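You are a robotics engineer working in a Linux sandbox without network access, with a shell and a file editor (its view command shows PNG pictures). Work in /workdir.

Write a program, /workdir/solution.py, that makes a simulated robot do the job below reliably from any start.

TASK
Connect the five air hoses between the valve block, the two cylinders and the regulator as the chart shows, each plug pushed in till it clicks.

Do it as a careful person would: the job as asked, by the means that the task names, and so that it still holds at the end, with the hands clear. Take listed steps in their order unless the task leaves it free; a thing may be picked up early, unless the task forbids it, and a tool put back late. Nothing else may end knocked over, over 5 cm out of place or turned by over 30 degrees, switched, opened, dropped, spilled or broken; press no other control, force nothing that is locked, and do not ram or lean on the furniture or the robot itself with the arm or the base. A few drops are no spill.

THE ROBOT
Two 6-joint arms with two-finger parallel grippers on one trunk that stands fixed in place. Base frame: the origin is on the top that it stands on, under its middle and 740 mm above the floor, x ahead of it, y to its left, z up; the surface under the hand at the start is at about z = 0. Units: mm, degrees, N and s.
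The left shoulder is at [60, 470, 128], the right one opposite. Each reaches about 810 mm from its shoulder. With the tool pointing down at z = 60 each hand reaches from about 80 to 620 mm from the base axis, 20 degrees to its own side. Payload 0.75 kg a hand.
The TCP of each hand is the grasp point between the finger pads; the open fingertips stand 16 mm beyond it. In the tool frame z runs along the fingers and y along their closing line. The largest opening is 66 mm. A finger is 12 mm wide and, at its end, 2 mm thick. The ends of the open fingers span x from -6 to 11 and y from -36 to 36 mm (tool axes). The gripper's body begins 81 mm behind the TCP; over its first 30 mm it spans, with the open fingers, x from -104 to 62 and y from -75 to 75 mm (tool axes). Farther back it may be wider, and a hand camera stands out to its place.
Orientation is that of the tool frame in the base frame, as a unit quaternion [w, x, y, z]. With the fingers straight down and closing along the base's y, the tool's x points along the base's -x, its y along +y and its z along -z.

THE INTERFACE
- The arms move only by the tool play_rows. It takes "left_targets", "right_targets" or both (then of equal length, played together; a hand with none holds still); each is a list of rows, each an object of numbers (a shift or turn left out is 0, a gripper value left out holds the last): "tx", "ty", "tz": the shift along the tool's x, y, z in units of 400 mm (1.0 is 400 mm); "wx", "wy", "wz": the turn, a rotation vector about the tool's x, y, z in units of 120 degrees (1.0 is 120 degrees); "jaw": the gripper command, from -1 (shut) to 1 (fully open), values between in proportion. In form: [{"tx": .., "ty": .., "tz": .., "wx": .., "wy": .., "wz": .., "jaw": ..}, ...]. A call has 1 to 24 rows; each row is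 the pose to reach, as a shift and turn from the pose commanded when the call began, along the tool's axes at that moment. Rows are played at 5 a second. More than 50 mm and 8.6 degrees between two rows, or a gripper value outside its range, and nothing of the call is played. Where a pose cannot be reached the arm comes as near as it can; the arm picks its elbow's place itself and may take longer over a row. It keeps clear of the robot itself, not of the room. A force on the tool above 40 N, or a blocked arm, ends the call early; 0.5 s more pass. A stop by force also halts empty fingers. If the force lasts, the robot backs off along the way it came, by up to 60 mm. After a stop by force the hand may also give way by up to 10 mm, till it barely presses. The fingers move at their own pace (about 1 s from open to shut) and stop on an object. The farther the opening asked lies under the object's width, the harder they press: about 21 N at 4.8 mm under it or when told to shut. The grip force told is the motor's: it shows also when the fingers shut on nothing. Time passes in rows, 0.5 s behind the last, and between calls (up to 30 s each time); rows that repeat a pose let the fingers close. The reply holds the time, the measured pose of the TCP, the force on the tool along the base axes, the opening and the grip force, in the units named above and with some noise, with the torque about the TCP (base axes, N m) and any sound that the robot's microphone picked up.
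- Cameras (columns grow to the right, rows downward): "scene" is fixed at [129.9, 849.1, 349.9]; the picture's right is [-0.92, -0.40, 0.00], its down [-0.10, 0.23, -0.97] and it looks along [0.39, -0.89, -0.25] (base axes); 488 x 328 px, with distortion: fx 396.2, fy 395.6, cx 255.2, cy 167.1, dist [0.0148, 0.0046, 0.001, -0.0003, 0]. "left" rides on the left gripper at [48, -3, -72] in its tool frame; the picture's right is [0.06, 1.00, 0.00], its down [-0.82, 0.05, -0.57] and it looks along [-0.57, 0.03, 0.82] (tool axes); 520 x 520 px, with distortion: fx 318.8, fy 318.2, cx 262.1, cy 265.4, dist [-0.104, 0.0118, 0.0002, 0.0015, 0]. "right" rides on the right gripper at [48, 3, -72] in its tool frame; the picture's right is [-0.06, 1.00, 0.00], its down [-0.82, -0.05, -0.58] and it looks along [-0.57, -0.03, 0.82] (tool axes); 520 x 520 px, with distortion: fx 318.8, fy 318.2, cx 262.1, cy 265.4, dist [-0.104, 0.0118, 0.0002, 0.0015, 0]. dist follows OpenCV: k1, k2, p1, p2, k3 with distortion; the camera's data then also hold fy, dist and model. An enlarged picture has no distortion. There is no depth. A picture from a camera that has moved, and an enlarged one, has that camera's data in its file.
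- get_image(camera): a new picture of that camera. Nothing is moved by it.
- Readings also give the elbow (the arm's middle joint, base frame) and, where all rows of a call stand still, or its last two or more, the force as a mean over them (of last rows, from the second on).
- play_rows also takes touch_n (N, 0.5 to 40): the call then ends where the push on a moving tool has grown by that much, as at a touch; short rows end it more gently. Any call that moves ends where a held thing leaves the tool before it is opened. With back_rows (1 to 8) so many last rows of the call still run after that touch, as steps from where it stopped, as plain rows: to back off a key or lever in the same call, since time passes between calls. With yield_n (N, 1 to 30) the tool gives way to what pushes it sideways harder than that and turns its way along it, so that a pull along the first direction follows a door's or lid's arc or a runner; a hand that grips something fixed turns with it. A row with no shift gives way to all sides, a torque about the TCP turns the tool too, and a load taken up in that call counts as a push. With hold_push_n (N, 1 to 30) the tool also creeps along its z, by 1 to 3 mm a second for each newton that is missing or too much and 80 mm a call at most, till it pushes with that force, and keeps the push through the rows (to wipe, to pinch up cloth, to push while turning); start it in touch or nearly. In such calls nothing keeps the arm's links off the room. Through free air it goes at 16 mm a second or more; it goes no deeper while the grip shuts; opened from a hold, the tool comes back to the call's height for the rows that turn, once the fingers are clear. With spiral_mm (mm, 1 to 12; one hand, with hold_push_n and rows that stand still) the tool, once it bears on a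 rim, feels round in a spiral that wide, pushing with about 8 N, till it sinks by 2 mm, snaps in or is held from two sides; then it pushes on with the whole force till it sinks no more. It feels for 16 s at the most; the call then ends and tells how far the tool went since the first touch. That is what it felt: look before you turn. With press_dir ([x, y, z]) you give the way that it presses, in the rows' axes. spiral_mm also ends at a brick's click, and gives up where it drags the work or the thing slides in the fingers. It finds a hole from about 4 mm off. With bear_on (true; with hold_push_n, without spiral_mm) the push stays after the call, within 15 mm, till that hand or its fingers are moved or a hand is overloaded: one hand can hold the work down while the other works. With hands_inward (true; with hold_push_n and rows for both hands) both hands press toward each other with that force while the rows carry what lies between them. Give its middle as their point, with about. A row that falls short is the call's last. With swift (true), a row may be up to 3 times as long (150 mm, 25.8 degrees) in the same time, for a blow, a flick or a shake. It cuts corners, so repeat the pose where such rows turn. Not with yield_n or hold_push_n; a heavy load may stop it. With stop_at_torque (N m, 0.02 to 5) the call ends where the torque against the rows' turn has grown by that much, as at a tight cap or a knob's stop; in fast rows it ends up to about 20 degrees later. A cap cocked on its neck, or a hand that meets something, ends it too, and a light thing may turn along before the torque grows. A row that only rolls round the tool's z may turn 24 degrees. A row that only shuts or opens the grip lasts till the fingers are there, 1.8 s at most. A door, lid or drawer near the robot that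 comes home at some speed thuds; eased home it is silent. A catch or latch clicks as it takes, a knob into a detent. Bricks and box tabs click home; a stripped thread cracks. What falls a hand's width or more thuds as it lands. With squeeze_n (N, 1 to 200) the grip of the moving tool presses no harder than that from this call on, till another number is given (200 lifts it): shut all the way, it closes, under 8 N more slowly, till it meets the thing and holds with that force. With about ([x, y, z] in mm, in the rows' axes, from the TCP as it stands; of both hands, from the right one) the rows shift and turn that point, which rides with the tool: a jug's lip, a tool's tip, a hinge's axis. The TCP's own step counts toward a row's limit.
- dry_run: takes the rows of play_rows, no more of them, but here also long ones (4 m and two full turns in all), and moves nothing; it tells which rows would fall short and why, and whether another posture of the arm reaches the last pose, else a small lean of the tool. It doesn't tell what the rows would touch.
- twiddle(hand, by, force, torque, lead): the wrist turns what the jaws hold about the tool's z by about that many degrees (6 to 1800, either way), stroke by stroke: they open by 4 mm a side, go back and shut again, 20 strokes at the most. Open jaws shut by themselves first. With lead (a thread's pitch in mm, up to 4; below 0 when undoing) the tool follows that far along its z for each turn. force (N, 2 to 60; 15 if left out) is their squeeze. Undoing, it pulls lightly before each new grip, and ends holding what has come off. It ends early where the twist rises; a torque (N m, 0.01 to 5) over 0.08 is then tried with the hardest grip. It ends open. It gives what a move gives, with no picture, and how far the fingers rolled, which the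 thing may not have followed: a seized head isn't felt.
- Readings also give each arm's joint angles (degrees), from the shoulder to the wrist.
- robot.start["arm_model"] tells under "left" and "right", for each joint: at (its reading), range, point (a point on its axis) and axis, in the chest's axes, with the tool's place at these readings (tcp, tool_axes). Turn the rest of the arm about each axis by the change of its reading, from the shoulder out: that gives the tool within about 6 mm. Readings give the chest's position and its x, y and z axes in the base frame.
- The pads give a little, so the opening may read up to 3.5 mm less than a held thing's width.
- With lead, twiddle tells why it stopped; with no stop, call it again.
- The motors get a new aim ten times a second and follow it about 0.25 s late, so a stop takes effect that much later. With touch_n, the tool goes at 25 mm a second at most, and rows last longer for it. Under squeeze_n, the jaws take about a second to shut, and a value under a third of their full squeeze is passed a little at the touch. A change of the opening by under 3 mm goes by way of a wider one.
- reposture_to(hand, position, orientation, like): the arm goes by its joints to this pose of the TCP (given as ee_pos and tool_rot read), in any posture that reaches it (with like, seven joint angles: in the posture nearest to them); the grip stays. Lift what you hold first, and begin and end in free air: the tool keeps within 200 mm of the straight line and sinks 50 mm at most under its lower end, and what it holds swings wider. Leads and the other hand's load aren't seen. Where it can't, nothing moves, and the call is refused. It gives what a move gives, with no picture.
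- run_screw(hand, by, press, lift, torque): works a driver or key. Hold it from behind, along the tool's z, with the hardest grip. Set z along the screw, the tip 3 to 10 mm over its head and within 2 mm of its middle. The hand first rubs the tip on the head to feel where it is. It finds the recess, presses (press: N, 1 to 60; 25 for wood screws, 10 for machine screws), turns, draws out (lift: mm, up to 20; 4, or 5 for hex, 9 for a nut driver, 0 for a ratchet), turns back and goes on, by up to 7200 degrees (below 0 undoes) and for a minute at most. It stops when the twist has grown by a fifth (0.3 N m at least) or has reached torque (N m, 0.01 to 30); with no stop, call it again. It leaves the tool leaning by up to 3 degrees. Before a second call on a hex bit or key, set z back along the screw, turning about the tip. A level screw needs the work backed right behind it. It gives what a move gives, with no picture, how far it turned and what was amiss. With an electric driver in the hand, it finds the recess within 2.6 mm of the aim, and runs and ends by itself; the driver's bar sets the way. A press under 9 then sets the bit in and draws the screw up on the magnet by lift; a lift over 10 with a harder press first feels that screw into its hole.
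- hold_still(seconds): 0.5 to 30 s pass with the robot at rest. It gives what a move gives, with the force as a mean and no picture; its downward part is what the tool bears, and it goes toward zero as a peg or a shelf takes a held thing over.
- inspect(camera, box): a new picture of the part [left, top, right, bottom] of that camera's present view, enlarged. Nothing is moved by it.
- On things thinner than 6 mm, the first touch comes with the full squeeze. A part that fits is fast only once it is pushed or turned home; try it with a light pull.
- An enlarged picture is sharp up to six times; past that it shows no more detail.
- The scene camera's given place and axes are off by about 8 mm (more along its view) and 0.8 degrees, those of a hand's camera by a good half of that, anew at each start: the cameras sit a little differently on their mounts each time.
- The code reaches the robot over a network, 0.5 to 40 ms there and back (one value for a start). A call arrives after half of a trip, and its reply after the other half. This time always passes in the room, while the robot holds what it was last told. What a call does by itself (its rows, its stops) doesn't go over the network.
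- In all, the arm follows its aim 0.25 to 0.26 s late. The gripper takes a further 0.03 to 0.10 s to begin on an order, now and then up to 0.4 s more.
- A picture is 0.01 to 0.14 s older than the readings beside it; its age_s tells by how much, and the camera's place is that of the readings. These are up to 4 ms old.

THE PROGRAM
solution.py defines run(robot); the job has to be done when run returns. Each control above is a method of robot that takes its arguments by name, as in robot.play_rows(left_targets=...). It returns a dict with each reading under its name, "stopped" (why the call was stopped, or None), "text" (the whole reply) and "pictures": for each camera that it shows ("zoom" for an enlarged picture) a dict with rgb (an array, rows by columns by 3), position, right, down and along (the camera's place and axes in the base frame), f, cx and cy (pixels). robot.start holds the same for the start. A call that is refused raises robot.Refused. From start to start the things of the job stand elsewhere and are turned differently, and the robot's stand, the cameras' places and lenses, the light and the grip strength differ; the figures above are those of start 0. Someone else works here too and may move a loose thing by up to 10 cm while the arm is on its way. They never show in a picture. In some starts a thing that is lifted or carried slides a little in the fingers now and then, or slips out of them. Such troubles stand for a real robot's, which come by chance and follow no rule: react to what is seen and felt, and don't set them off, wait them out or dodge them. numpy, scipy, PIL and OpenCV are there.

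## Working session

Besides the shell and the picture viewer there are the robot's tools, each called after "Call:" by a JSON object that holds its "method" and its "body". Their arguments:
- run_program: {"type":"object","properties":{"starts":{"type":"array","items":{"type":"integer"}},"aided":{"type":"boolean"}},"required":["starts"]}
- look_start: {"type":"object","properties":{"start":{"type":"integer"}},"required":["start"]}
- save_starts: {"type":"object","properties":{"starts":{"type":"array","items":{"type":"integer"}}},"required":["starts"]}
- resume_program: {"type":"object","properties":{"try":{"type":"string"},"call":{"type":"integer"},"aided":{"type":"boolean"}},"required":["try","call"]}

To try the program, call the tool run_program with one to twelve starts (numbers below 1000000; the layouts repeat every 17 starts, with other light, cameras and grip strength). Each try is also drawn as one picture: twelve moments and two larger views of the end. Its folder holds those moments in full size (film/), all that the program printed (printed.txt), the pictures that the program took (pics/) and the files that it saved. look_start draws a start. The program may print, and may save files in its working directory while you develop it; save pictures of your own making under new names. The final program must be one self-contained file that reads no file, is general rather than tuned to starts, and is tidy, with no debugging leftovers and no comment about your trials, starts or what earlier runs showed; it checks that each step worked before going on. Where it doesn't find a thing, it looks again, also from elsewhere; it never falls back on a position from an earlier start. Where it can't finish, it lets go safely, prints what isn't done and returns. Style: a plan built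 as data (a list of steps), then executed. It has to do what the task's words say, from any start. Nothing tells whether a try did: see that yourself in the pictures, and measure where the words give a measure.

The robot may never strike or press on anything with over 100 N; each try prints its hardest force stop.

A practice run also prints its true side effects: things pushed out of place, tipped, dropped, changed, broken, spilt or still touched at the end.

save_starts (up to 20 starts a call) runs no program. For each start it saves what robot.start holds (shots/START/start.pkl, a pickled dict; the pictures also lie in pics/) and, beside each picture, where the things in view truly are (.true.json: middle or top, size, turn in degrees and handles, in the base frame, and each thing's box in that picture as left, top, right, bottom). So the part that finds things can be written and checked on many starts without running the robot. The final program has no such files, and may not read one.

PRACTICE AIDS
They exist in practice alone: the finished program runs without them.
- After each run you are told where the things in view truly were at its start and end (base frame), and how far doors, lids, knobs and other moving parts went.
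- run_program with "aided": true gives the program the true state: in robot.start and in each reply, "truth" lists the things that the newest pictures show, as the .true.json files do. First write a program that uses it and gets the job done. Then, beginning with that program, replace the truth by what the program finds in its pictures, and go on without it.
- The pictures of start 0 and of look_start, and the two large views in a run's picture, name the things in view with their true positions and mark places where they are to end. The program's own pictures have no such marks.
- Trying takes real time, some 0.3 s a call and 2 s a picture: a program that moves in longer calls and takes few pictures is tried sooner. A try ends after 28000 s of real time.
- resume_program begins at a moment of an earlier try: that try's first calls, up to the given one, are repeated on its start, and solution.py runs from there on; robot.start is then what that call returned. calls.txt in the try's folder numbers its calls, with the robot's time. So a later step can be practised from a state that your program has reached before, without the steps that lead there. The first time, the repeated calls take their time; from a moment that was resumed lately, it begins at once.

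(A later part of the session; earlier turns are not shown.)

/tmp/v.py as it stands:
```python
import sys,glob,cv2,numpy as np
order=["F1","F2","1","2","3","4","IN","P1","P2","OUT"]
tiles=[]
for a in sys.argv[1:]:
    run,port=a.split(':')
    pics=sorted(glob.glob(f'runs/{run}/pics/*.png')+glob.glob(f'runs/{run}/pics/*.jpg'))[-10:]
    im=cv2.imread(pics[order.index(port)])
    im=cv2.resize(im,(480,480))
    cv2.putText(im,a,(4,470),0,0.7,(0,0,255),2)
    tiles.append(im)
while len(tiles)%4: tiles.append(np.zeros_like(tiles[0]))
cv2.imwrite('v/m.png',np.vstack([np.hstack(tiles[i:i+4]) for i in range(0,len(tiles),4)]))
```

View /workdir/v/m.png

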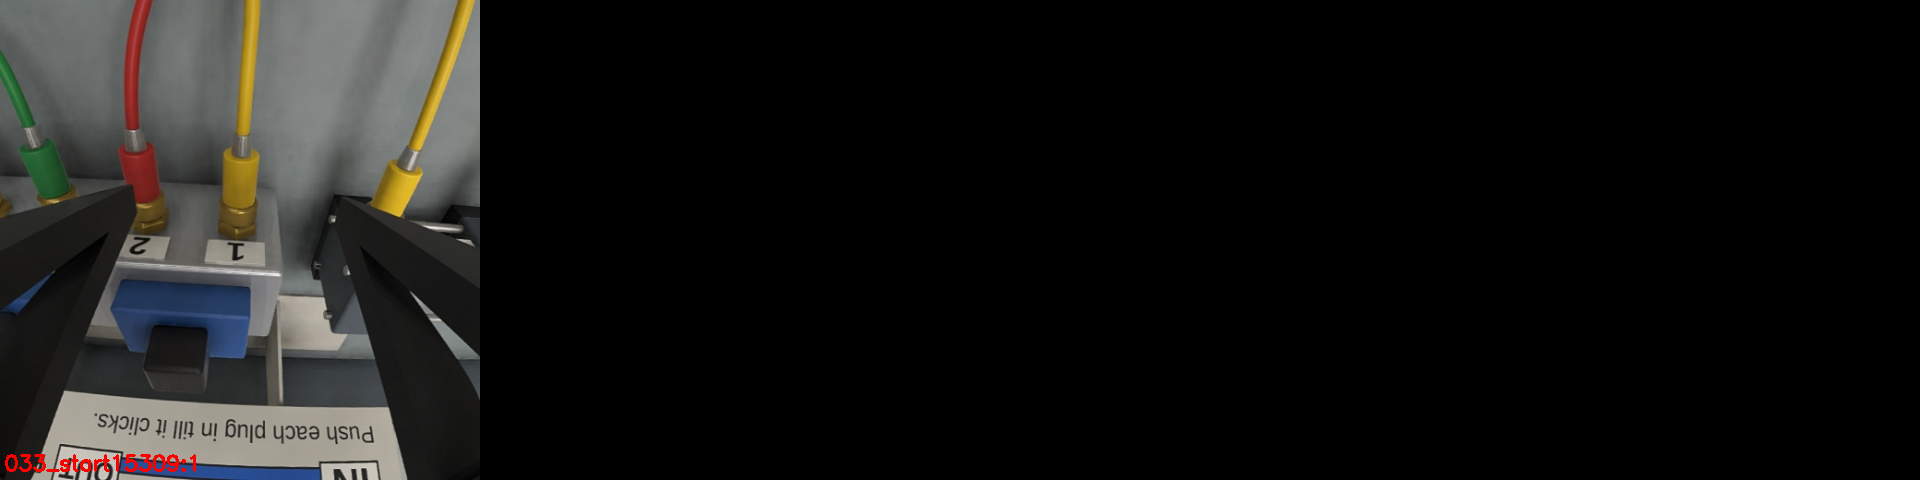

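Call:
{"method": "run_program", "body": {"starts": [15302,15303,15304,15305,15306,15307,15308,15311,15312,15315,15319,15325]}}

```text
start 15302: the program ran to its end; ended at 786 s after 631 calls; force stops 0; side effects: none; picture: runs/034_start15302/film.png
truly, at the start (base frame, mm): red air hose middle [332.0, 227.0, 4.0]; red hose plug middle [464.0, 250.0, 9.0], turned -98.0 degrees; red hose plug middle [452.0, 167.0, 9.0], turned -98.0 degrees; yellow air hose middle [253.0, -31.0, 4.0]; yellow hose plug middle [382.0, 8.0, 9.0], turned -91.0 degrees; yellow hose plug middle [380.0, -79.0, 9.0], turned -91.0 degrees; green air hose middle [316.0, -255.0, 4.0]; green hose plug middle [429.0, -182.0, 9.0], turned -76.0 degrees; green hose plug middle [450.0, -264.0, 9.0], turned -76.0 degrees; black air hose middle [342.0, -108.0, 5.0]; black hose plug middle [458.0, -48.0, 8.0], turned -81.0 degrees; black hose plug middle [478.0, -132.0, 8.0], turned -85.0 degrees; blue air hose middle [314.0, -429.0, 4.0]; blue hose plug middle [425.0, -353.0, 9.0], turned -74.0 degrees; blue hose plug middle [448.0, -434.0, 9.0], turned -74.0 degrees; hose chart middle [692.0, 43.0, 197.0], turned -97.0 degrees
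truly, at the end (base frame, mm): red air hose middle [380.0, 155.0, 23.0]; red hose plug middle [496.0, 265.0, 45.0], turned -90.0 degrees; red hose plug middle [496.0, 45.0, 45.0], turned -90.0 degrees; yellow air hose middle [371.0, 136.0, 25.0]; yellow hose plug middle [496.0, 175.0, 45.0], turned -90.0 degrees; yellow hose plug middle [496.0, 95.0, 45.0], turned -90.0 degrees; green air hose middle [397.0, -162.0, 28.0]; green hose plug middle [496.0, -5.0, 45.0], turned -89.0 degrees; green hose plug middle [496.0, -320.0, 45.0], turned -91.0 degrees; black air hose middle [374.0, -138.0, 22.0]; black hose plug middle [496.0, -55.0, 45.0], turned -90.0 degrees; black hose plug middle [496.0, -220.0, 45.0], turned -91.0 degrees; blue air hose middle [393.0, -256.0, 31.0]; blue hose plug middle [496.0, -105.0, 45.0], turned -89.0 degrees; blue hose plug middle [496.0, -405.0, 45.0], turned -90.0 degrees
The black plug clicked into port P1.
The black plug clicked into port 4.
Setback with the green hose: the plug sits too askew in the fingers for port P2
The green plug clicked into port P2.
The green plug clicked into port 3.
The red plug clicked into port F1.
The red plug clicked into port 2.
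The yellow plug clicked into port F2.
The yellow plug clicked into port 1.
The blue plug clicked into port OUT.
The blue plug clicked into port IN.
All five hoses are connected.

start 15303: the program ran to its end; ended at 842 s after 671 calls; force stops 0; side effects: none; picture: runs/034_start15303/film.png
truly, at the start (base frame, mm): red air hose middle [197.0, 53.0, 4.0]; red hose plug middle [293.0, 148.0, 9.0], turned -64.0 degrees; red hose plug middle [330.0, 72.0, 9.0], turned -64.0 degrees; yellow air hose middle [313.0, 129.0, 10.0]; yellow hose plug middle [447.0, 113.0, 9.0], turned -121.0 degrees; yellow hose plug middle [404.0, 41.0, 9.0], turned -121.0 degrees; green air hose middle [183.0, -123.0, 5.0]; green hose plug middle [313.0, -91.0, 9.0], turned -94.0 degrees; green hose plug middle [307.0, -175.0, 9.0], turned -95.0 degrees; black air hose middle [330.0, -179.0, 4.0]; black hose plug middle [434.0, -94.0, 9.0], turned -69.0 degrees; black hose plug middle [464.0, -173.0, 9.0], turned -69.0 degrees; blue air hose middle [273.0, -384.0, 4.0]; blue hose plug middle [400.0, -339.0, 9.0], turned -88.0 degrees; blue hose plug middle [402.0, -423.0, 9.0], turned -88.0 degrees; hose chart middle [709.0, 39.0, 197.0], turned -90.0 degrees
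truly, at the end (base frame, mm): red air hose middle [379.0, 154.0, 31.0]; red hose plug middle [496.0, 265.0, 45.0], turned -90.0 degrees; red hose plug middle [496.0, 45.0, 45.0], turned -90.0 degrees; yellow air hose middle [376.0, 120.0, 26.0]; yellow hose plug middle [496.0, 175.0, 45.0], turned -90.0 degrees; yellow hose plug middle [496.0, 95.0, 45.0], turned -90.0 degrees; green air hose middle [396.0, -162.0, 31.0]; green hose plug middle [496.0, -5.0, 45.0], turned -89.0 degrees; green hose plug middle [496.0, -320.0, 45.0], turned -91.0 degrees; black air hose middle [374.0, -137.0, 22.0]; black hose plug middle [496.0, -55.0, 45.0], turned -90.0 degrees; black hose plug middle [496.0, -220.0, 45.0], turned -90.0 degrees; blue air hose middle [393.0, -255.0, 33.0]; blue hose plug middle [496.0, -105.0, 45.0], turned -90.0 degrees; blue hose plug middle [496.0, -405.0, 45.0], turned -90.0 degrees
The green plug clicked into port P2.
The green plug clicked into port 3.
The black plug clicked into port P1.
The black plug clicked into port 4.
The yellow plug clicked into port F2.
The yellow plug clicked into port 1.
The red plug clicked into port F1.
The red plug clicked into port 2.
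The blue plug clicked into port OUT.
The blue plug clicked into port IN.
All five hoses are connected.

start 15304: the program ran to its end; ended at 786 s after 614 calls; force stops 0; side effects: none; picture: runs/034_start15304/film.png
truly, at the start (base frame, mm): red air hose middle [305.0, 184.0, 5.0]; red hose plug middle [376.0, 291.0, 9.0], turned -57.0 degrees; red hose plug middle [431.0, 239.0, 9.0], turned -48.0 degrees; yellow air hose middle [315.0, 144.0, 7.0]; yellow hose plug middle [452.0, 156.0, 8.0], turned -101.0 degrees; yellow hose plug middle [427.0, 85.0, 8.0], turned -97.0 degrees; green air hose middle [222.0, -119.0, 4.0]; green hose plug middle [326.0, -35.0, 9.0], turned -69.0 degrees; green hose plug middle [356.0, -114.0, 9.0], turned -69.0 degrees; black air hose middle [349.0, 26.0, 7.0]; black hose plug middle [480.0, 28.0, 9.0], turned -105.0 degrees; black hose plug middle [458.0, -53.0, 9.0], turned -105.0 degrees; blue air hose middle [356.0, -322.0, 4.0]; blue hose plug middle [442.0, -220.0, 9.0], turned -58.0 degrees; blue hose plug middle [486.0, -291.0, 9.0], turned -58.0 degrees; hose chart middle [696.0, 40.0, 197.0], turned -85.0 degrees
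truly, at the end (base frame, mm): red air hose middle [380.0, 206.0, 23.0]; red hose plug middle [496.0, 315.0, 45.0], turned -90.0 degrees; red hose plug middle [496.0, 95.0, 45.0], turned -90.0 degrees; yellow air hose middle [371.0, 189.0, 25.0]; yellow hose plug middle [496.0, 225.0, 45.0], turned -91.0 degrees; yellow hose plug middle [496.0, 145.0, 45.0], turned -90.0 degrees; green air hose middle [396.0, -113.0, 30.0]; green hose plug middle [496.0, 44.0, 45.0], turned -87.0 degrees; green hose plug middle [496.0, -269.0, 45.0], turned -92.0 degrees; black air hose middle [385.0, -116.0, 24.0]; black hose plug middle [496.0, -6.0, 45.0], turned -88.0 degrees; black hose plug middle [496.0, -170.0, 44.0], turned -91.0 degrees; blue air hose middle [394.0, -205.0, 27.0]; blue hose plug middle [496.0, -55.0, 45.0], turned -90.0 degrees; blue hose plug middle [496.0, -355.0, 45.0], turned -91.0 degrees
The black plug clicked into port P1.
The black plug clicked into port 4.
The green plug clicked into port P2.
The green plug clicked into port 3.
The red plug clicked into port F1.
The red plug clicked into port 2.
The yellow plug clicked into port F2.
The yellow plug clicked into port 1.
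The blue plug clicked into port OUT.
The blue plug clicked into port IN.
All five hoses are connected.

start 15305: the program ran to its end; ended at 803 s after 669 calls; force stops 0; side effects: none; picture: runs/034_start15305/film.png
truly, at the start (base frame, mm): red air hose middle [306.0, 317.0, 4.0]; red hose plug middle [440.0, 324.0, 9.0], turned -105.0 degrees; red hose plug middle [418.0, 243.0, 9.0], turned -105.0 degrees; yellow air hose middle [311.0, 195.0, 4.0]; yellow hose plug middle [440.0, 159.0, 9.0], turned -124.0 degrees; yellow hose plug middle [393.0, 89.0, 9.0], turned -124.0 degrees; green air hose middle [234.0, -108.0, 4.0]; green hose plug middle [368.0, -119.0, 9.0], turned -113.0 degrees; green hose plug middle [335.0, -196.0, 9.0], turned -113.0 degrees; black air hose middle [355.0, -156.0, 8.0]; black hose plug middle [446.0, -60.0, 9.0], turned -60.0 degrees; black hose plug middle [487.0, -134.0, 9.0], turned -60.0 degrees; blue air hose middle [316.0, -308.0, 4.0]; blue hose plug middle [445.0, -272.0, 9.0], turned -93.0 degrees; blue hose plug middle [441.0, -356.0, 9.0], turned -93.0 degrees; hose chart middle [698.0, 64.0, 197.0], turned -89.0 degrees
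truly, at the end (base frame, mm): red air hose middle [379.0, 205.0, 26.0]; red hose plug middle [496.0, 315.0, 45.0], turned -90.0 degrees; red hose plug middle [496.0, 95.0, 45.0], turned -90.0 degrees; yellow air hose middle [371.0, 191.0, 23.0]; yellow hose plug middle [496.0, 225.0, 45.0], turned -90.0 degrees; yellow hose plug middle [496.0, 145.0, 45.0], turned -90.0 degrees; green air hose middle [398.0, -111.0, 28.0]; green hose plug middle [496.0, 44.0, 45.0], turned -88.0 degrees; green hose plug middle [496.0, -270.0, 45.0], turned -91.0 degrees; black air hose middle [375.0, -86.0, 23.0]; black hose plug middle [496.0, -5.0, 45.0], turned -89.0 degrees; black hose plug middle [496.0, -170.0, 45.0], turned -90.0 degrees; blue air hose middle [393.0, -205.0, 31.0]; blue hose plug middle [496.0, -55.0, 45.0], turned -90.0 degrees; blue hose plug middle [496.0, -355.0, 45.0], turned -90.0 degrees
The black plug clicked into port P1.
The black plug clicked into port 4.
The green plug clicked into port P2.
The green plug clicked into port 3.
The red plug clicked into port F1.
The red plug clicked into port 2.
The yellow plug clicked into port F2.
The yellow plug clicked into port 1.
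The blue plug clicked into port OUT.
Setback with the blue hose: something keeps the fingers from the blue plug
The blue plug clicked into port IN.
All five hoses are connected.

start 15306: the program ran to its end; ended at 747 s after 624 calls; force stops 0; side effects: none; picture: runs/034_start15306/film.png
truly, at the start (base frame, mm): red air hose middle [320.0, 238.0, 4.0]; red hose plug middle [421.0, 326.0, 9.0], turned -68.0 degrees; red hose plug middle [453.0, 248.0, 9.0], turned -68.0 degrees; yellow air hose middle [248.0, 89.0, 4.0]; yellow hose plug middle [371.0, 142.0, 9.0], turned -85.0 degrees; yellow hose plug middle [379.0, 58.0, 9.0], turned -85.0 degrees; green air hose middle [282.0, -159.0, 6.0]; green hose plug middle [402.0, -99.0, 9.0], turned -80.0 degrees; green hose plug middle [415.0, -182.0, 8.0], turned -82.0 degrees; black air hose middle [361.0, -91.0, 4.0]; black hose plug middle [480.0, -28.0, 9.0], turned -80.0 degrees; black hose plug middle [494.0, -111.0, 9.0], turned -80.0 degrees; blue air hose middle [298.0, -391.0, 4.0]; blue hose plug middle [400.0, -304.0, 9.0], turned -68.0 degrees; blue hose plug middle [432.0, -382.0, 9.0], turned -68.0 degrees; hose chart middle [708.0, 47.0, 197.0], turned -88.0 degrees
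truly, at the end (base frame, mm): red air hose middle [380.0, 206.0, 24.0]; red hose plug middle [496.0, 315.0, 45.0], turned -90.0 degrees; red hose plug middle [496.0, 95.0, 45.0], turned -90.0 degrees; yellow air hose middle [370.0, 187.0, 25.0]; yellow hose plug middle [495.0, 225.0, 45.0], turned -91.0 degrees; yellow hose plug middle [496.0, 145.0, 45.0], turned -90.0 degrees; green air hose middle [395.0, -112.0, 31.0]; green hose plug middle [496.0, 44.0, 45.0], turned -87.0 degrees; green hose plug middle [496.0, -269.0, 45.0], turned -93.0 degrees; black air hose middle [375.0, -89.0, 23.0]; black hose plug middle [496.0, -5.0, 45.0], turned -90.0 degrees; black hose plug middle [496.0, -170.0, 45.0], turned -90.0 degrees; blue air hose middle [392.0, -206.0, 32.0]; blue hose plug middle [496.0, -56.0, 45.0], turned -88.0 degrees; blue hose plug middle [496.0, -355.0, 45.0], turned -91.0 degrees
The green plug clicked into port P2.
The green plug clicked into port 3.
The black plug clicked into port P1.
The black plug clicked into port 4.
The red plug clicked into port F1.
The red plug clicked into port 2.
The yellow plug clicked into port F2.
The yellow plug clicked into port 1.
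The blue plug clicked into port OUT.
The blue plug clicked into port IN.
All five hoses are connected.

start 15307: the program ran to its end; ended at 848 s after 690 calls; force stops 0; side effects: none; picture: runs/034_start15307/film.png
truly, at the start (base frame, mm): red air hose middle [304.0, 160.0, 4.0]; red hose plug middle [428.0, 209.0, 9.0], turned -88.0 degrees; red hose plug middle [433.0, 126.0, 9.0], turned -87.0 degrees; yellow air hose middle [333.0, 214.0, 5.0]; yellow hose plug middle [464.0, 252.0, 8.0], turned -92.0 degrees; yellow hose plug middle [457.0, 168.0, 9.0], turned -92.0 degrees; green air hose middle [237.0, -158.0, 6.0]; green hose plug middle [363.0, -97.0, 9.0], turned -80.0 degrees; green hose plug middle [365.0, -200.0, 9.0], turned -89.0 degrees; black air hose middle [343.0, -85.0, 4.0]; black hose plug middle [460.0, -14.0, 9.0], turned -76.0 degrees; black hose plug middle [473.0, -97.0, 9.0], turned -75.0 degrees; blue air hose middle [278.0, -344.0, 4.0]; blue hose plug middle [383.0, -261.0, 9.0], turned -70.0 degrees; blue hose plug middle [412.0, -339.0, 9.0], turned -70.0 degrees
truly, at the end (base frame, mm): red air hose middle [379.0, 206.0, 29.0]; red hose plug middle [496.0, 315.0, 45.0], turned -90.0 degrees; red hose plug middle [496.0, 95.0, 45.0], turned -90.0 degrees; yellow air hose middle [371.0, 186.0, 23.0]; yellow hose plug middle [496.0, 225.0, 45.0], turned -90.0 degrees; yellow hose plug middle [496.0, 145.0, 45.0], turned -90.0 degrees; green air hose middle [396.0, -112.0, 31.0]; green hose plug middle [496.0, 44.0, 45.0], turned -87.0 degrees; green hose plug middle [496.0, -269.0, 45.0], turned -92.0 degrees; black air hose middle [375.0, -87.0, 23.0]; black hose plug middle [496.0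, -5.0, 45.0], turned -90.0 degrees; black hose plug middle [496.0, -170.0, 45.0], turned -90.0 degrees; blue air hose middle [393.0, -205.0, 32.0]; blue hose plug middle [496.0, -55.0, 45.0], turned -90.0 degrees; blue hose plug middle [496.0, -355.0, 45.0], turned -90.0 degrees
The green plug clicked into port P2.
The green plug clicked into port 3.
The black plug clicked into port P1.
The black plug clicked into port 4.
The yellow plug clicked into port F2.
The yellow plug clicked into port 1.
The red plug clicked into port F1.
The red plug clicked into port 2.
The blue plug clicked into port OUT.
The blue plug clicked into port IN.
All five hoses are connected.

start 15308: the program ran to its end; ended at 779 s after 627 calls; force stops 0; side effects: none; picture: runs/034_start15308/film.png
truly, at the start (base frame, mm): red air hose middle [303.0, 237.0, 4.0]; red hose plug middle [428.0, 286.0, 9.0], turned -87.0 degrees; red hose plug middle [433.0, 202.0, 9.0], turned -87.0 degrees; yellow air hose middle [287.0, 108.0, 4.0]; yellow hose plug middle [416.0, 154.0, 9.0], turned -87.0 degrees; yellow hose plug middle [412.0, 84.0, 9.0], turned -79.0 degrees; green air hose middle [235.0, -215.0, 9.0]; green hose plug middle [307.0, -101.0, 9.0], turned -53.0 degrees; green hose plug middle [370.0, -182.0, 9.0], turned -60.0 degrees; black air hose middle [291.0, 7.0, 5.0]; black hose plug middle [416.0, -5.0, 8.0], turned -113.0 degrees; black hose plug middle [410.0, -45.0, 8.0], turned -98.0 degrees; blue air hose middle [229.0, -248.0, 4.0]; blue hose plug middle [353.0, -299.0, 9.0], turned -129.0 degrees; blue hose plug middle [313.0, -344.0, 9.0], turned -119.0 degrees; hose chart middle [715.0, -53.0, 197.0], turned -89.0 degrees
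truly, at the end (base frame, mm): red air hose middle [379.0, 205.0, 26.0]; red hose plug middle [496.0, 315.0, 45.0], turned -90.0 degrees; red hose plug middle [496.0, 95.0, 45.0], turned -90.0 degrees; yellow air hose middle [371.0, 190.0, 24.0]; yellow hose plug middle [496.0, 225.0, 45.0], turned -90.0 degrees; yellow hose plug middle [496.0, 145.0, 45.0], turned -90.0 degrees; green air hose middle [397.0, -112.0, 32.0]; green hose plug middle [496.0, 45.0, 45.0], turned -89.0 degrees; green hose plug middle [496.0, -270.0, 45.0], turned -91.0 degrees; black air hose middle [374.0, -87.0, 23.0]; black hose plug middle [496.0, -5.0, 45.0], turned -90.0 degrees; black hose plug middle [496.0, -170.0, 45.0], turned -90.0 degrees; blue air hose middle [393.0, -205.0, 33.0]; blue hose plug middle [496.0, -55.0, 45.0], turned -90.0 degrees; blue hose plug middle [496.0, -355.0, 45.0], turned -91.0 degrees
The black plug clicked into port P1.
The black plug clicked into port 4.
The green plug clicked into port P2.
Setback with the green hose: the fingers did not close on the green hose alone
The green plug clicked into port 3.
The red plug clicked into port F1.
The red plug clicked into port 2.
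The yellow plug clicked into port F2.
The yellow plug clicked into port 1.
The blue plug clicked into port OUT.
The blue plug clicked into port IN.
All five hoses are connected.

start 15311: the program ran to its end; ended at 701 s after 585 calls; force stops 0; side effects: none; picture: runs/034_start15311/film.png
truly, at the start (base frame, mm): red air hose middle [272.0, 239.0, 4.0]; red hose plug middle [399.0, 285.0, 9.0], turned -89.0 degrees; red hose plug middle [401.0, 201.0, 9.0], turned -89.0 degrees; yellow air hose middle [282.0, 20.0, 4.0]; yellow hose plug middle [379.0, 113.0, 9.0], turned -65.0 degrees; yellow hose plug middle [415.0, 37.0, 9.0], turned -65.0 degrees; green air hose middle [283.0, -151.0, 4.0]; green hose plug middle [415.0, -180.0, 9.0], turned -120.0 degrees; green hose plug middle [372.0, -252.0, 9.0], turned -120.0 degrees; black air hose middle [353.0, -128.0, 12.0]; black hose plug middle [474.0, -78.0, 8.0], turned -84.0 degrees; black hose plug middle [482.0, -161.0, 9.0], turned -85.0 degrees; blue air hose middle [304.0, -359.0, 4.0]; blue hose plug middle [438.0, -349.0, 9.0], turned -104.0 degrees; blue hose plug middle [418.0, -430.0, 9.0], turned -104.0 degrees; hose chart middle [689.0, 54.0, 197.0], turned -93.0 degrees
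truly, at the end (base frame, mm): red air hose middle [379.0, 156.0, 26.0]; red hose plug middle [496.0, 265.0, 45.0], turned -89.0 degrees; red hose plug middle [496.0, 46.0, 45.0], turned -92.0 degrees; yellow air hose middle [372.0, 142.0, 24.0]; yellow hose plug middle [496.0, 175.0, 45.0], turned -90.0 degrees; yellow hose plug middle [496.0, 95.0, 45.0], turned -91.0 degrees; green air hose middle [397.0, -161.0, 30.0]; green hose plug middle [496.0, -5.0, 45.0], turned -89.0 degrees; green hose plug middle [496.0, -320.0, 45.0], turned -91.0 degrees; black air hose middle [375.0, -137.0, 25.0]; black hose plug middle [496.0, -55.0, 45.0], turned -90.0 degrees; black hose plug middle [496.0, -220.0, 45.0], turned -90.0 degrees; blue air hose middle [392.0, -254.0, 36.0]; blue hose plug middle [496.0, -105.0, 45.0], turned -90.0 degrees; blue hose plug middle [496.0, -404.0, 45.0], turned -92.0 degrees
The black plug clicked into port P1.
The black plug clicked into port 4.
The green plug clicked into port P2.
The green plug clicked into port 3.
The red plug clicked into port F1.
The red plug clicked into port 2.
The yellow plug clicked into port F2.
The yellow plug clicked into port 1.
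The blue plug clicked into port OUT.
The blue plug clicked into port IN.
All five hoses are connected.

start 15312: the program ran to its end; ended at 715 s after 587 calls; force stops 0; side effects: none; picture: runs/034_start15312/film.png
truly, at the start (base frame, mm): red air hose middle [259.0, 224.0, 4.0]; red hose plug middle [364.0, 309.0, 9.0], turned -69.0 degrees; red hose plug middle [393.0, 230.0, 9.0], turned -69.0 degrees; yellow air hose middle [279.0, 118.0, 4.0]; yellow hose plug middle [404.0, 166.0, 9.0], turned -87.0 degrees; yellow hose plug middle [408.0, 82.0, 9.0], turned -87.0 degrees; green air hose middle [233.0, -85.0, 4.0]; green hose plug middle [366.0, -105.0, 9.0], turned -117.0 degrees; green hose plug middle [328.0, -180.0, 9.0], turned -117.0 degrees; black air hose middle [348.0, -4.0, 4.0]; black hose plug middle [482.0, 11.0, 9.0], turned -102.0 degrees; black hose plug middle [464.0, -71.0, 9.0], turned -102.0 degrees; blue air hose middle [305.0, -315.0, 4.0]; blue hose plug middle [436.0, -284.0, 9.0], turned -95.0 degrees; blue hose plug middle [429.0, -368.0, 9.0], turned -95.0 degrees; hose chart middle [704.0, 100.0, 197.0], turned -87.0 degrees
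truly, at the end (base frame, mm): red air hose middle [379.0, 204.0, 26.0]; red hose plug middle [496.0, 315.0, 45.0], turned -89.0 degrees; red hose plug middle [496.0, 95.0, 45.0], turned -90.0 degrees; yellow air hose middle [372.0, 192.0, 24.0]; yellow hose plug middle [496.0, 225.0, 45.0], turned -90.0 degrees; yellow hose plug middle [496.0, 145.0, 45.0], turned -90.0 degrees; green air hose middle [397.0, -111.0, 28.0]; green hose plug middle [496.0, 45.0, 45.0], turned -89.0 degrees; green hose plug middle [496.0, -270.0, 45.0], turned -91.0 degrees; black air hose middle [375.0, -88.0, 22.0]; black hose plug middle [496.0, -5.0, 45.0], turned -90.0 degrees; black hose plug middle [496.0, -170.0, 45.0], turned -90.0 degrees; blue air hose middle [393.0, -205.0, 31.0]; blue hose plug middle [496.0, -55.0, 45.0], turned -89.0 degrees; blue hose plug middle [496.0, -355.0, 45.0], turned -90.0 degrees
The black plug clicked into port P1.
The black plug clicked into port 4.
The green plug clicked into port P2.
The green plug clicked into port 3.
The red plug clicked into port F1.
The red plug clicked into port 2.
The yellow plug clicked into port F2.
The yellow plug clicked into port 1.
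The blue plug clicked into port OUT.
The blue plug clicked into port IN.
All five hoses are connected.

start 15315: the program ran to its end; ended at 757 s after 634 calls; force stops 0; side effects: none; picture: runs/034_start15315/film.png
truly, at the start (base frame, mm): red air hose middle [326.0, 220.0, 4.0]; red hose plug middle [433.0, 295.0, 9.0], turned -77.0 degrees; red hose plug middle [463.0, 216.0, 9.0], turned -73.0 degrees; yellow air hose middle [333.0, 206.0, 9.0]; yellow hose plug middle [435.0, 135.0, 9.0], turned -144.0 degrees; yellow hose plug middle [399.0, 86.0, 9.0], turned -138.0 degrees; green air hose middle [272.0, -54.0, 4.0]; green hose plug middle [403.0, -24.0, 9.0], turned -95.0 degrees; green hose plug middle [395.0, -107.0, 9.0], turned -95.0 degrees; black air hose middle [368.0, -70.0, 11.0]; black hose plug middle [501.0, -91.0, 9.0], turned -119.0 degrees; black hose plug middle [460.0, -164.0, 8.0], turned -119.0 degrees; blue air hose middle [242.0, -307.0, 4.0]; blue hose plug middle [368.0, -261.0, 9.0], turned -88.0 degrees; blue hose plug middle [371.0, -345.0, 9.0], turned -88.0 degrees; hose chart middle [692.0, 5.0, 197.0], turned -91.0 degrees
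truly, at the end (base frame, mm): red air hose middle [380.0, 206.0, 25.0]; red hose plug middle [496.0, 315.0, 45.0], turned -90.0 degrees; red hose plug middle [496.0, 95.0, 45.0], turned -90.0 degrees; yellow air hose middle [371.0, 184.0, 23.0]; yellow hose plug middle [496.0, 225.0, 45.0], turned -90.0 degrees; yellow hose plug middle [496.0, 145.0, 45.0], turned -90.0 degrees; green air hose middle [396.0, -111.0, 35.0]; green hose plug middle [496.0, 45.0, 45.0], turned -89.0 degrees; green hose plug middle [496.0, -269.0, 45.0], turned -92.0 degrees; black air hose middle [375.0, -92.0, 24.0]; black hose plug middle [496.0, -5.0, 45.0], turned -89.0 degrees; black hose plug middle [496.0, -170.0, 45.0], turned -90.0 degrees; blue air hose middle [392.0, -205.0, 33.0]; blue hose plug middle [496.0, -55.0, 45.0], turned -89.0 degrees; blue hose plug middle [496.0, -355.0, 45.0], turned -91.0 degrees
The black plug clicked into port P1.
The black plug clicked into port 4.
The green plug clicked into port P2.
The green plug clicked into port 3.
The yellow plug clicked into port F2.
The yellow plug clicked into port 1.
The red plug clicked into port F1.
The red plug clicked into port 2.
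The blue plug clicked into port OUT.
The blue plug clicked into port IN.
All five hoses are connected.

start 15319: the program ran to its end; ended at 820 s after 650 calls; force stops 0; side effects: none; picture: runs/034_start15319/film.png
truly, at the start (base frame, mm): red air hose middle [332.0, 227.0, 4.0]; red hose plug middle [464.0, 250.0, 9.0], turned -98.0 degrees; red hose plug middle [452.0, 167.0, 9.0], turned -98.0 degrees; yellow air hose middle [253.0, -31.0, 4.0]; yellow hose plug middle [382.0, 8.0, 9.0], turned -91.0 degrees; yellow hose plug middle [380.0, -79.0, 9.0], turned -91.0 degrees; green air hose middle [316.0, -255.0, 4.0]; green hose plug middle [429.0, -182.0, 9.0], turned -76.0 degrees; green hose plug middle [450.0, -264.0, 9.0], turned -76.0 degrees; black air hose middle [342.0, -108.0, 5.0]; black hose plug middle [458.0, -48.0, 8.0], turned -81.0 degrees; black hose plug middle [478.0, -132.0, 8.0], turned -85.0 degrees; blue air hose middle [314.0, -429.0, 4.0]; blue hose plug middle [425.0, -353.0, 9.0], turned -74.0 degrees; blue hose plug middle [448.0, -434.0, 9.0], turned -74.0 degrees; hose chart middle [692.0, 43.0, 197.0], turned -97.0 degrees
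truly, at the end (base frame, mm): red air hose middle [380.0, 156.0, 23.0]; red hose plug middle [496.0, 265.0, 45.0], turned -90.0 degrees; red hose plug middle [496.0, 45.0, 45.0], turned -90.0 degrees; yellow air hose middle [371.0, 137.0, 24.0]; yellow hose plug middle [496.0, 95.0, 45.0], turned -90.0 degrees; green air hose middle [400.0, -162.0, 28.0]; green hose plug middle [496.0, -5.0, 45.0], turned -89.0 degrees; green hose plug middle [496.0, -320.0, 45.0], turned -91.0 degrees; black air hose middle [375.0, -137.0, 22.0]; black hose plug middle [496.0, -55.0, 45.0], turned -90.0 degrees; black hose plug middle [496.0, -220.0, 45.0], turned -91.0 degrees; blue air hose middle [393.0, -256.0, 31.0]; blue hose plug middle [496.0, -105.0, 45.0], turned -90.0 degrees; blue hose plug middle [496.0, -405.0, 45.0], turned -90.0 degrees
The black plug clicked into port P1.
The black plug clicked into port 4.
The green plug clicked into port P2.
The green plug clicked into port 3.
The red plug clicked into port F1.
The red plug clicked into port 2.
The yellow plug clicked into port F2.
The yellow plug clicked into port 1.
The blue plug clicked into port OUT.
Setback with the blue hose: something keeps the fingers from the blue plug
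The blue plug clicked into port IN.
All five hoses are connected.

start 15325: the program ran to its end; ended at 798 s after 641 calls; force stops 0; side effects: none; picture: runs/034_start15325/film.png
truly, at the start (base frame, mm): red air hose middle [303.0, 237.0, 4.0]; red hose plug middle [428.0, 286.0, 9.0], turned -87.0 degrees; red hose plug middle [433.0, 202.0, 9.0], turned -87.0 degrees; yellow air hose middle [287.0, 108.0, 4.0]; yellow hose plug middle [416.0, 154.0, 9.0], turned -87.0 degrees; yellow hose plug middle [412.0, 84.0, 9.0], turned -79.0 degrees; green air hose middle [235.0, -215.0, 9.0]; green hose plug middle [307.0, -101.0, 9.0], turned -53.0 degrees; green hose plug middle [370.0, -182.0, 9.0], turned -60.0 degrees; black air hose middle [291.0, 7.0, 5.0]; black hose plug middle [416.0, -5.0, 8.0], turned -113.0 degrees; black hose plug middle [410.0, -45.0, 8.0], turned -98.0 degrees; blue air hose middle [229.0, -248.0, 4.0]; blue hose plug middle [353.0, -299.0, 9.0], turned -129.0 degrees; blue hose plug middle [313.0, -344.0, 9.0], turned -119.0 degrees; hose chart middle [715.0, -53.0, 197.0], turned -89.0 degrees
truly, at the end (base frame, mm): red air hose middle [379.0, 205.0, 26.0]; red hose plug middle [496.0, 315.0, 45.0], turned -90.0 degrees; red hose plug middle [496.0, 95.0, 45.0], turned -90.0 degrees; yellow air hose middle [371.0, 191.0, 24.0]; yellow hose plug middle [496.0, 225.0, 45.0], turned -90.0 degrees; green air hose middle [397.0, -112.0, 31.0]; green hose plug middle [496.0, 45.0, 45.0], turned -89.0 degrees; green hose plug middle [496.0, -270.0, 45.0], turned -91.0 degrees; black air hose middle [374.0, -87.0, 22.0]; black hose plug middle [496.0, -5.0, 45.0], turned -90.0 degrees; black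 hose plug middle [496.0, -170.0, 45.0], turned -90.0 degrees; blue air hose middle [392.0, -205.0, 32.0]; blue hose plug middle [496.0, -55.0, 45.0], turned -90.0 degrees; blue hose plug middle [496.0, -354.0, 45.0], turned -92.0 degrees
The black plug clicked into port P1.
The black plug clicked into port 4.
The green plug clicked into port P2.
The green plug clicked into port 3.
The red plug clicked into port F1.
The red plug clicked into port 2.
The yellow plug clicked into port F2.
The yellow plug clicked into port 1.
The blue plug clicked into port OUT.
The blue plug clicked into port IN.
All five hoses are connected.
```

```bash
cd /workdir; python3 /tmp/v.py 034_start15319:F2 034_start15325:1; cmp solution.py dev/old/solution_v27.py && echo same; grep -nE "open\(|imwrite|np\.save|pickle|truth" solution.py | head
```

```text
same
```

View /workdir/v/m.png

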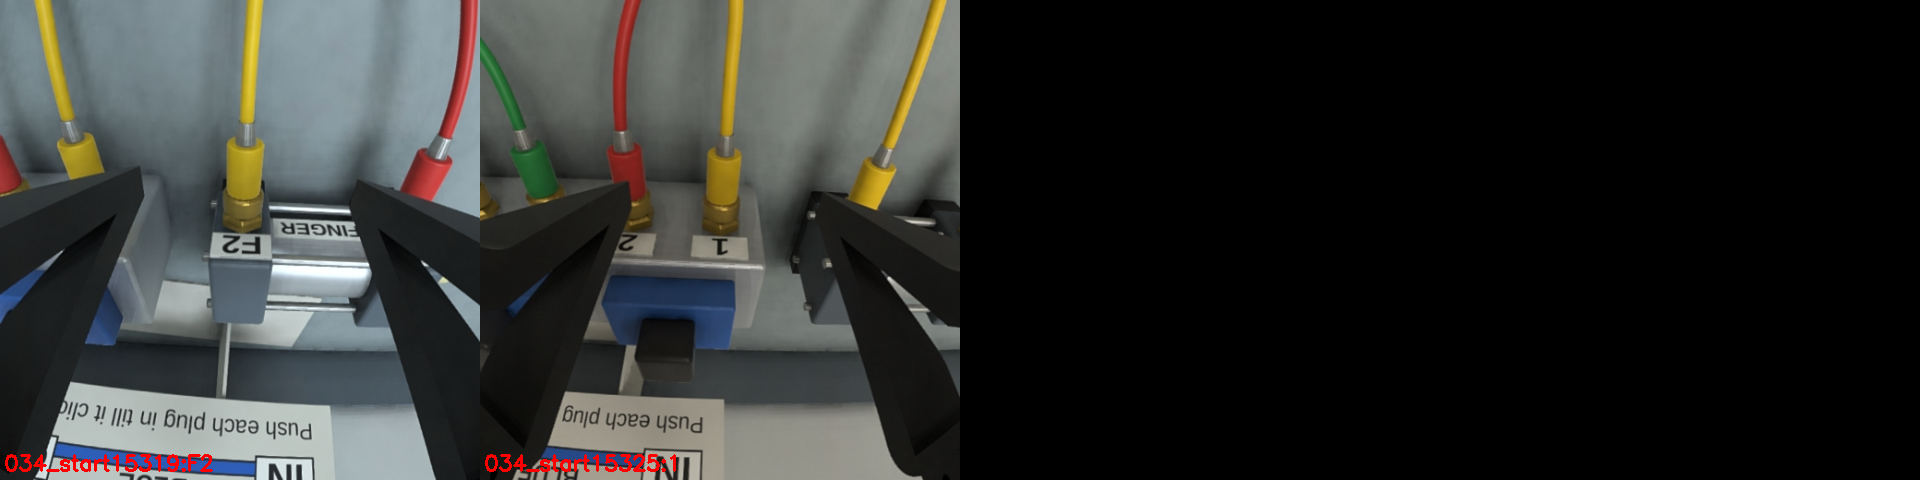

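View /workdir/runs/034_start15319/film.png

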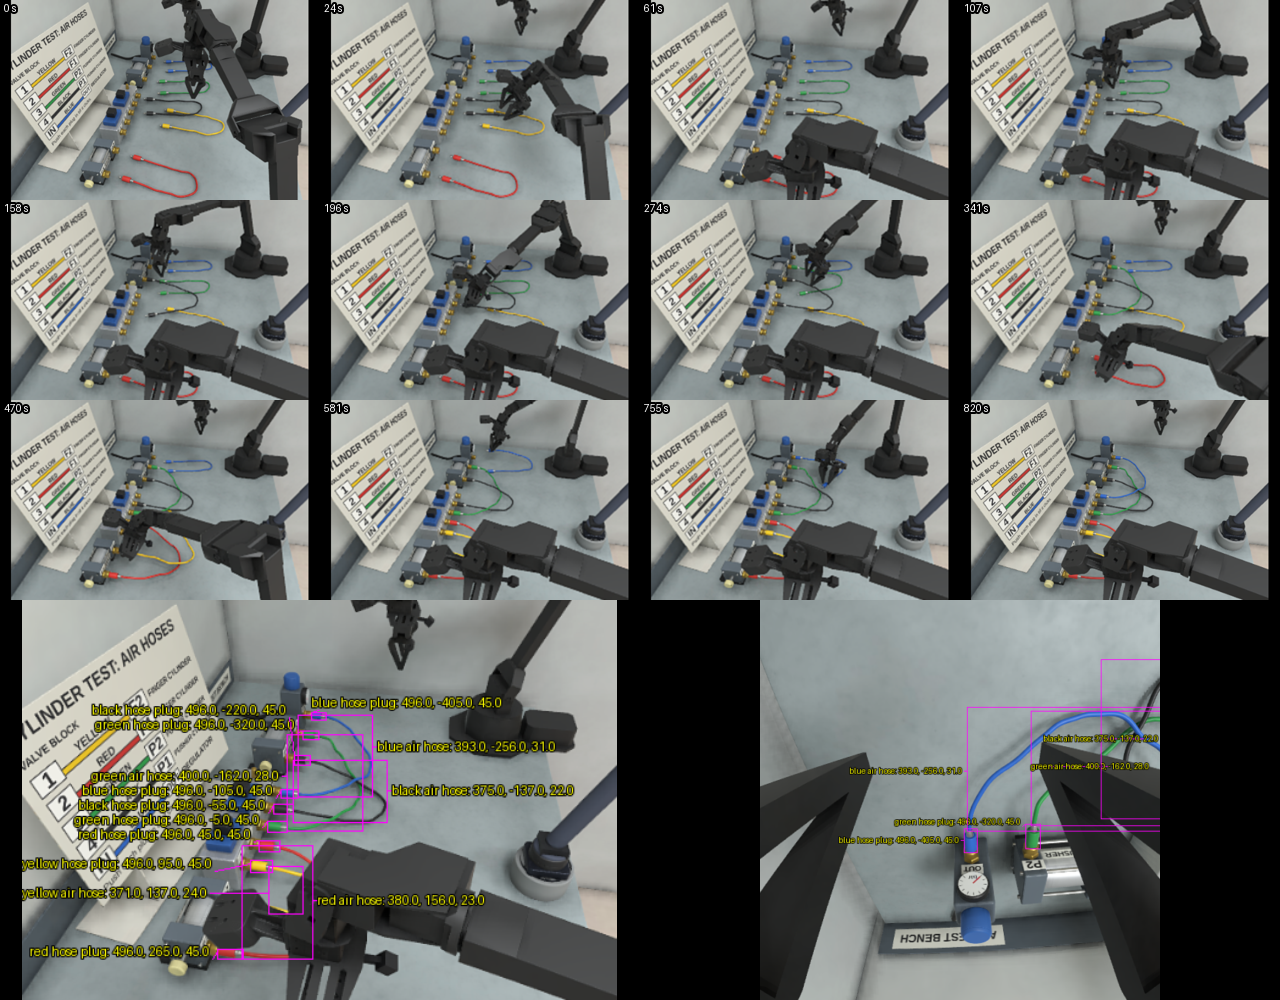

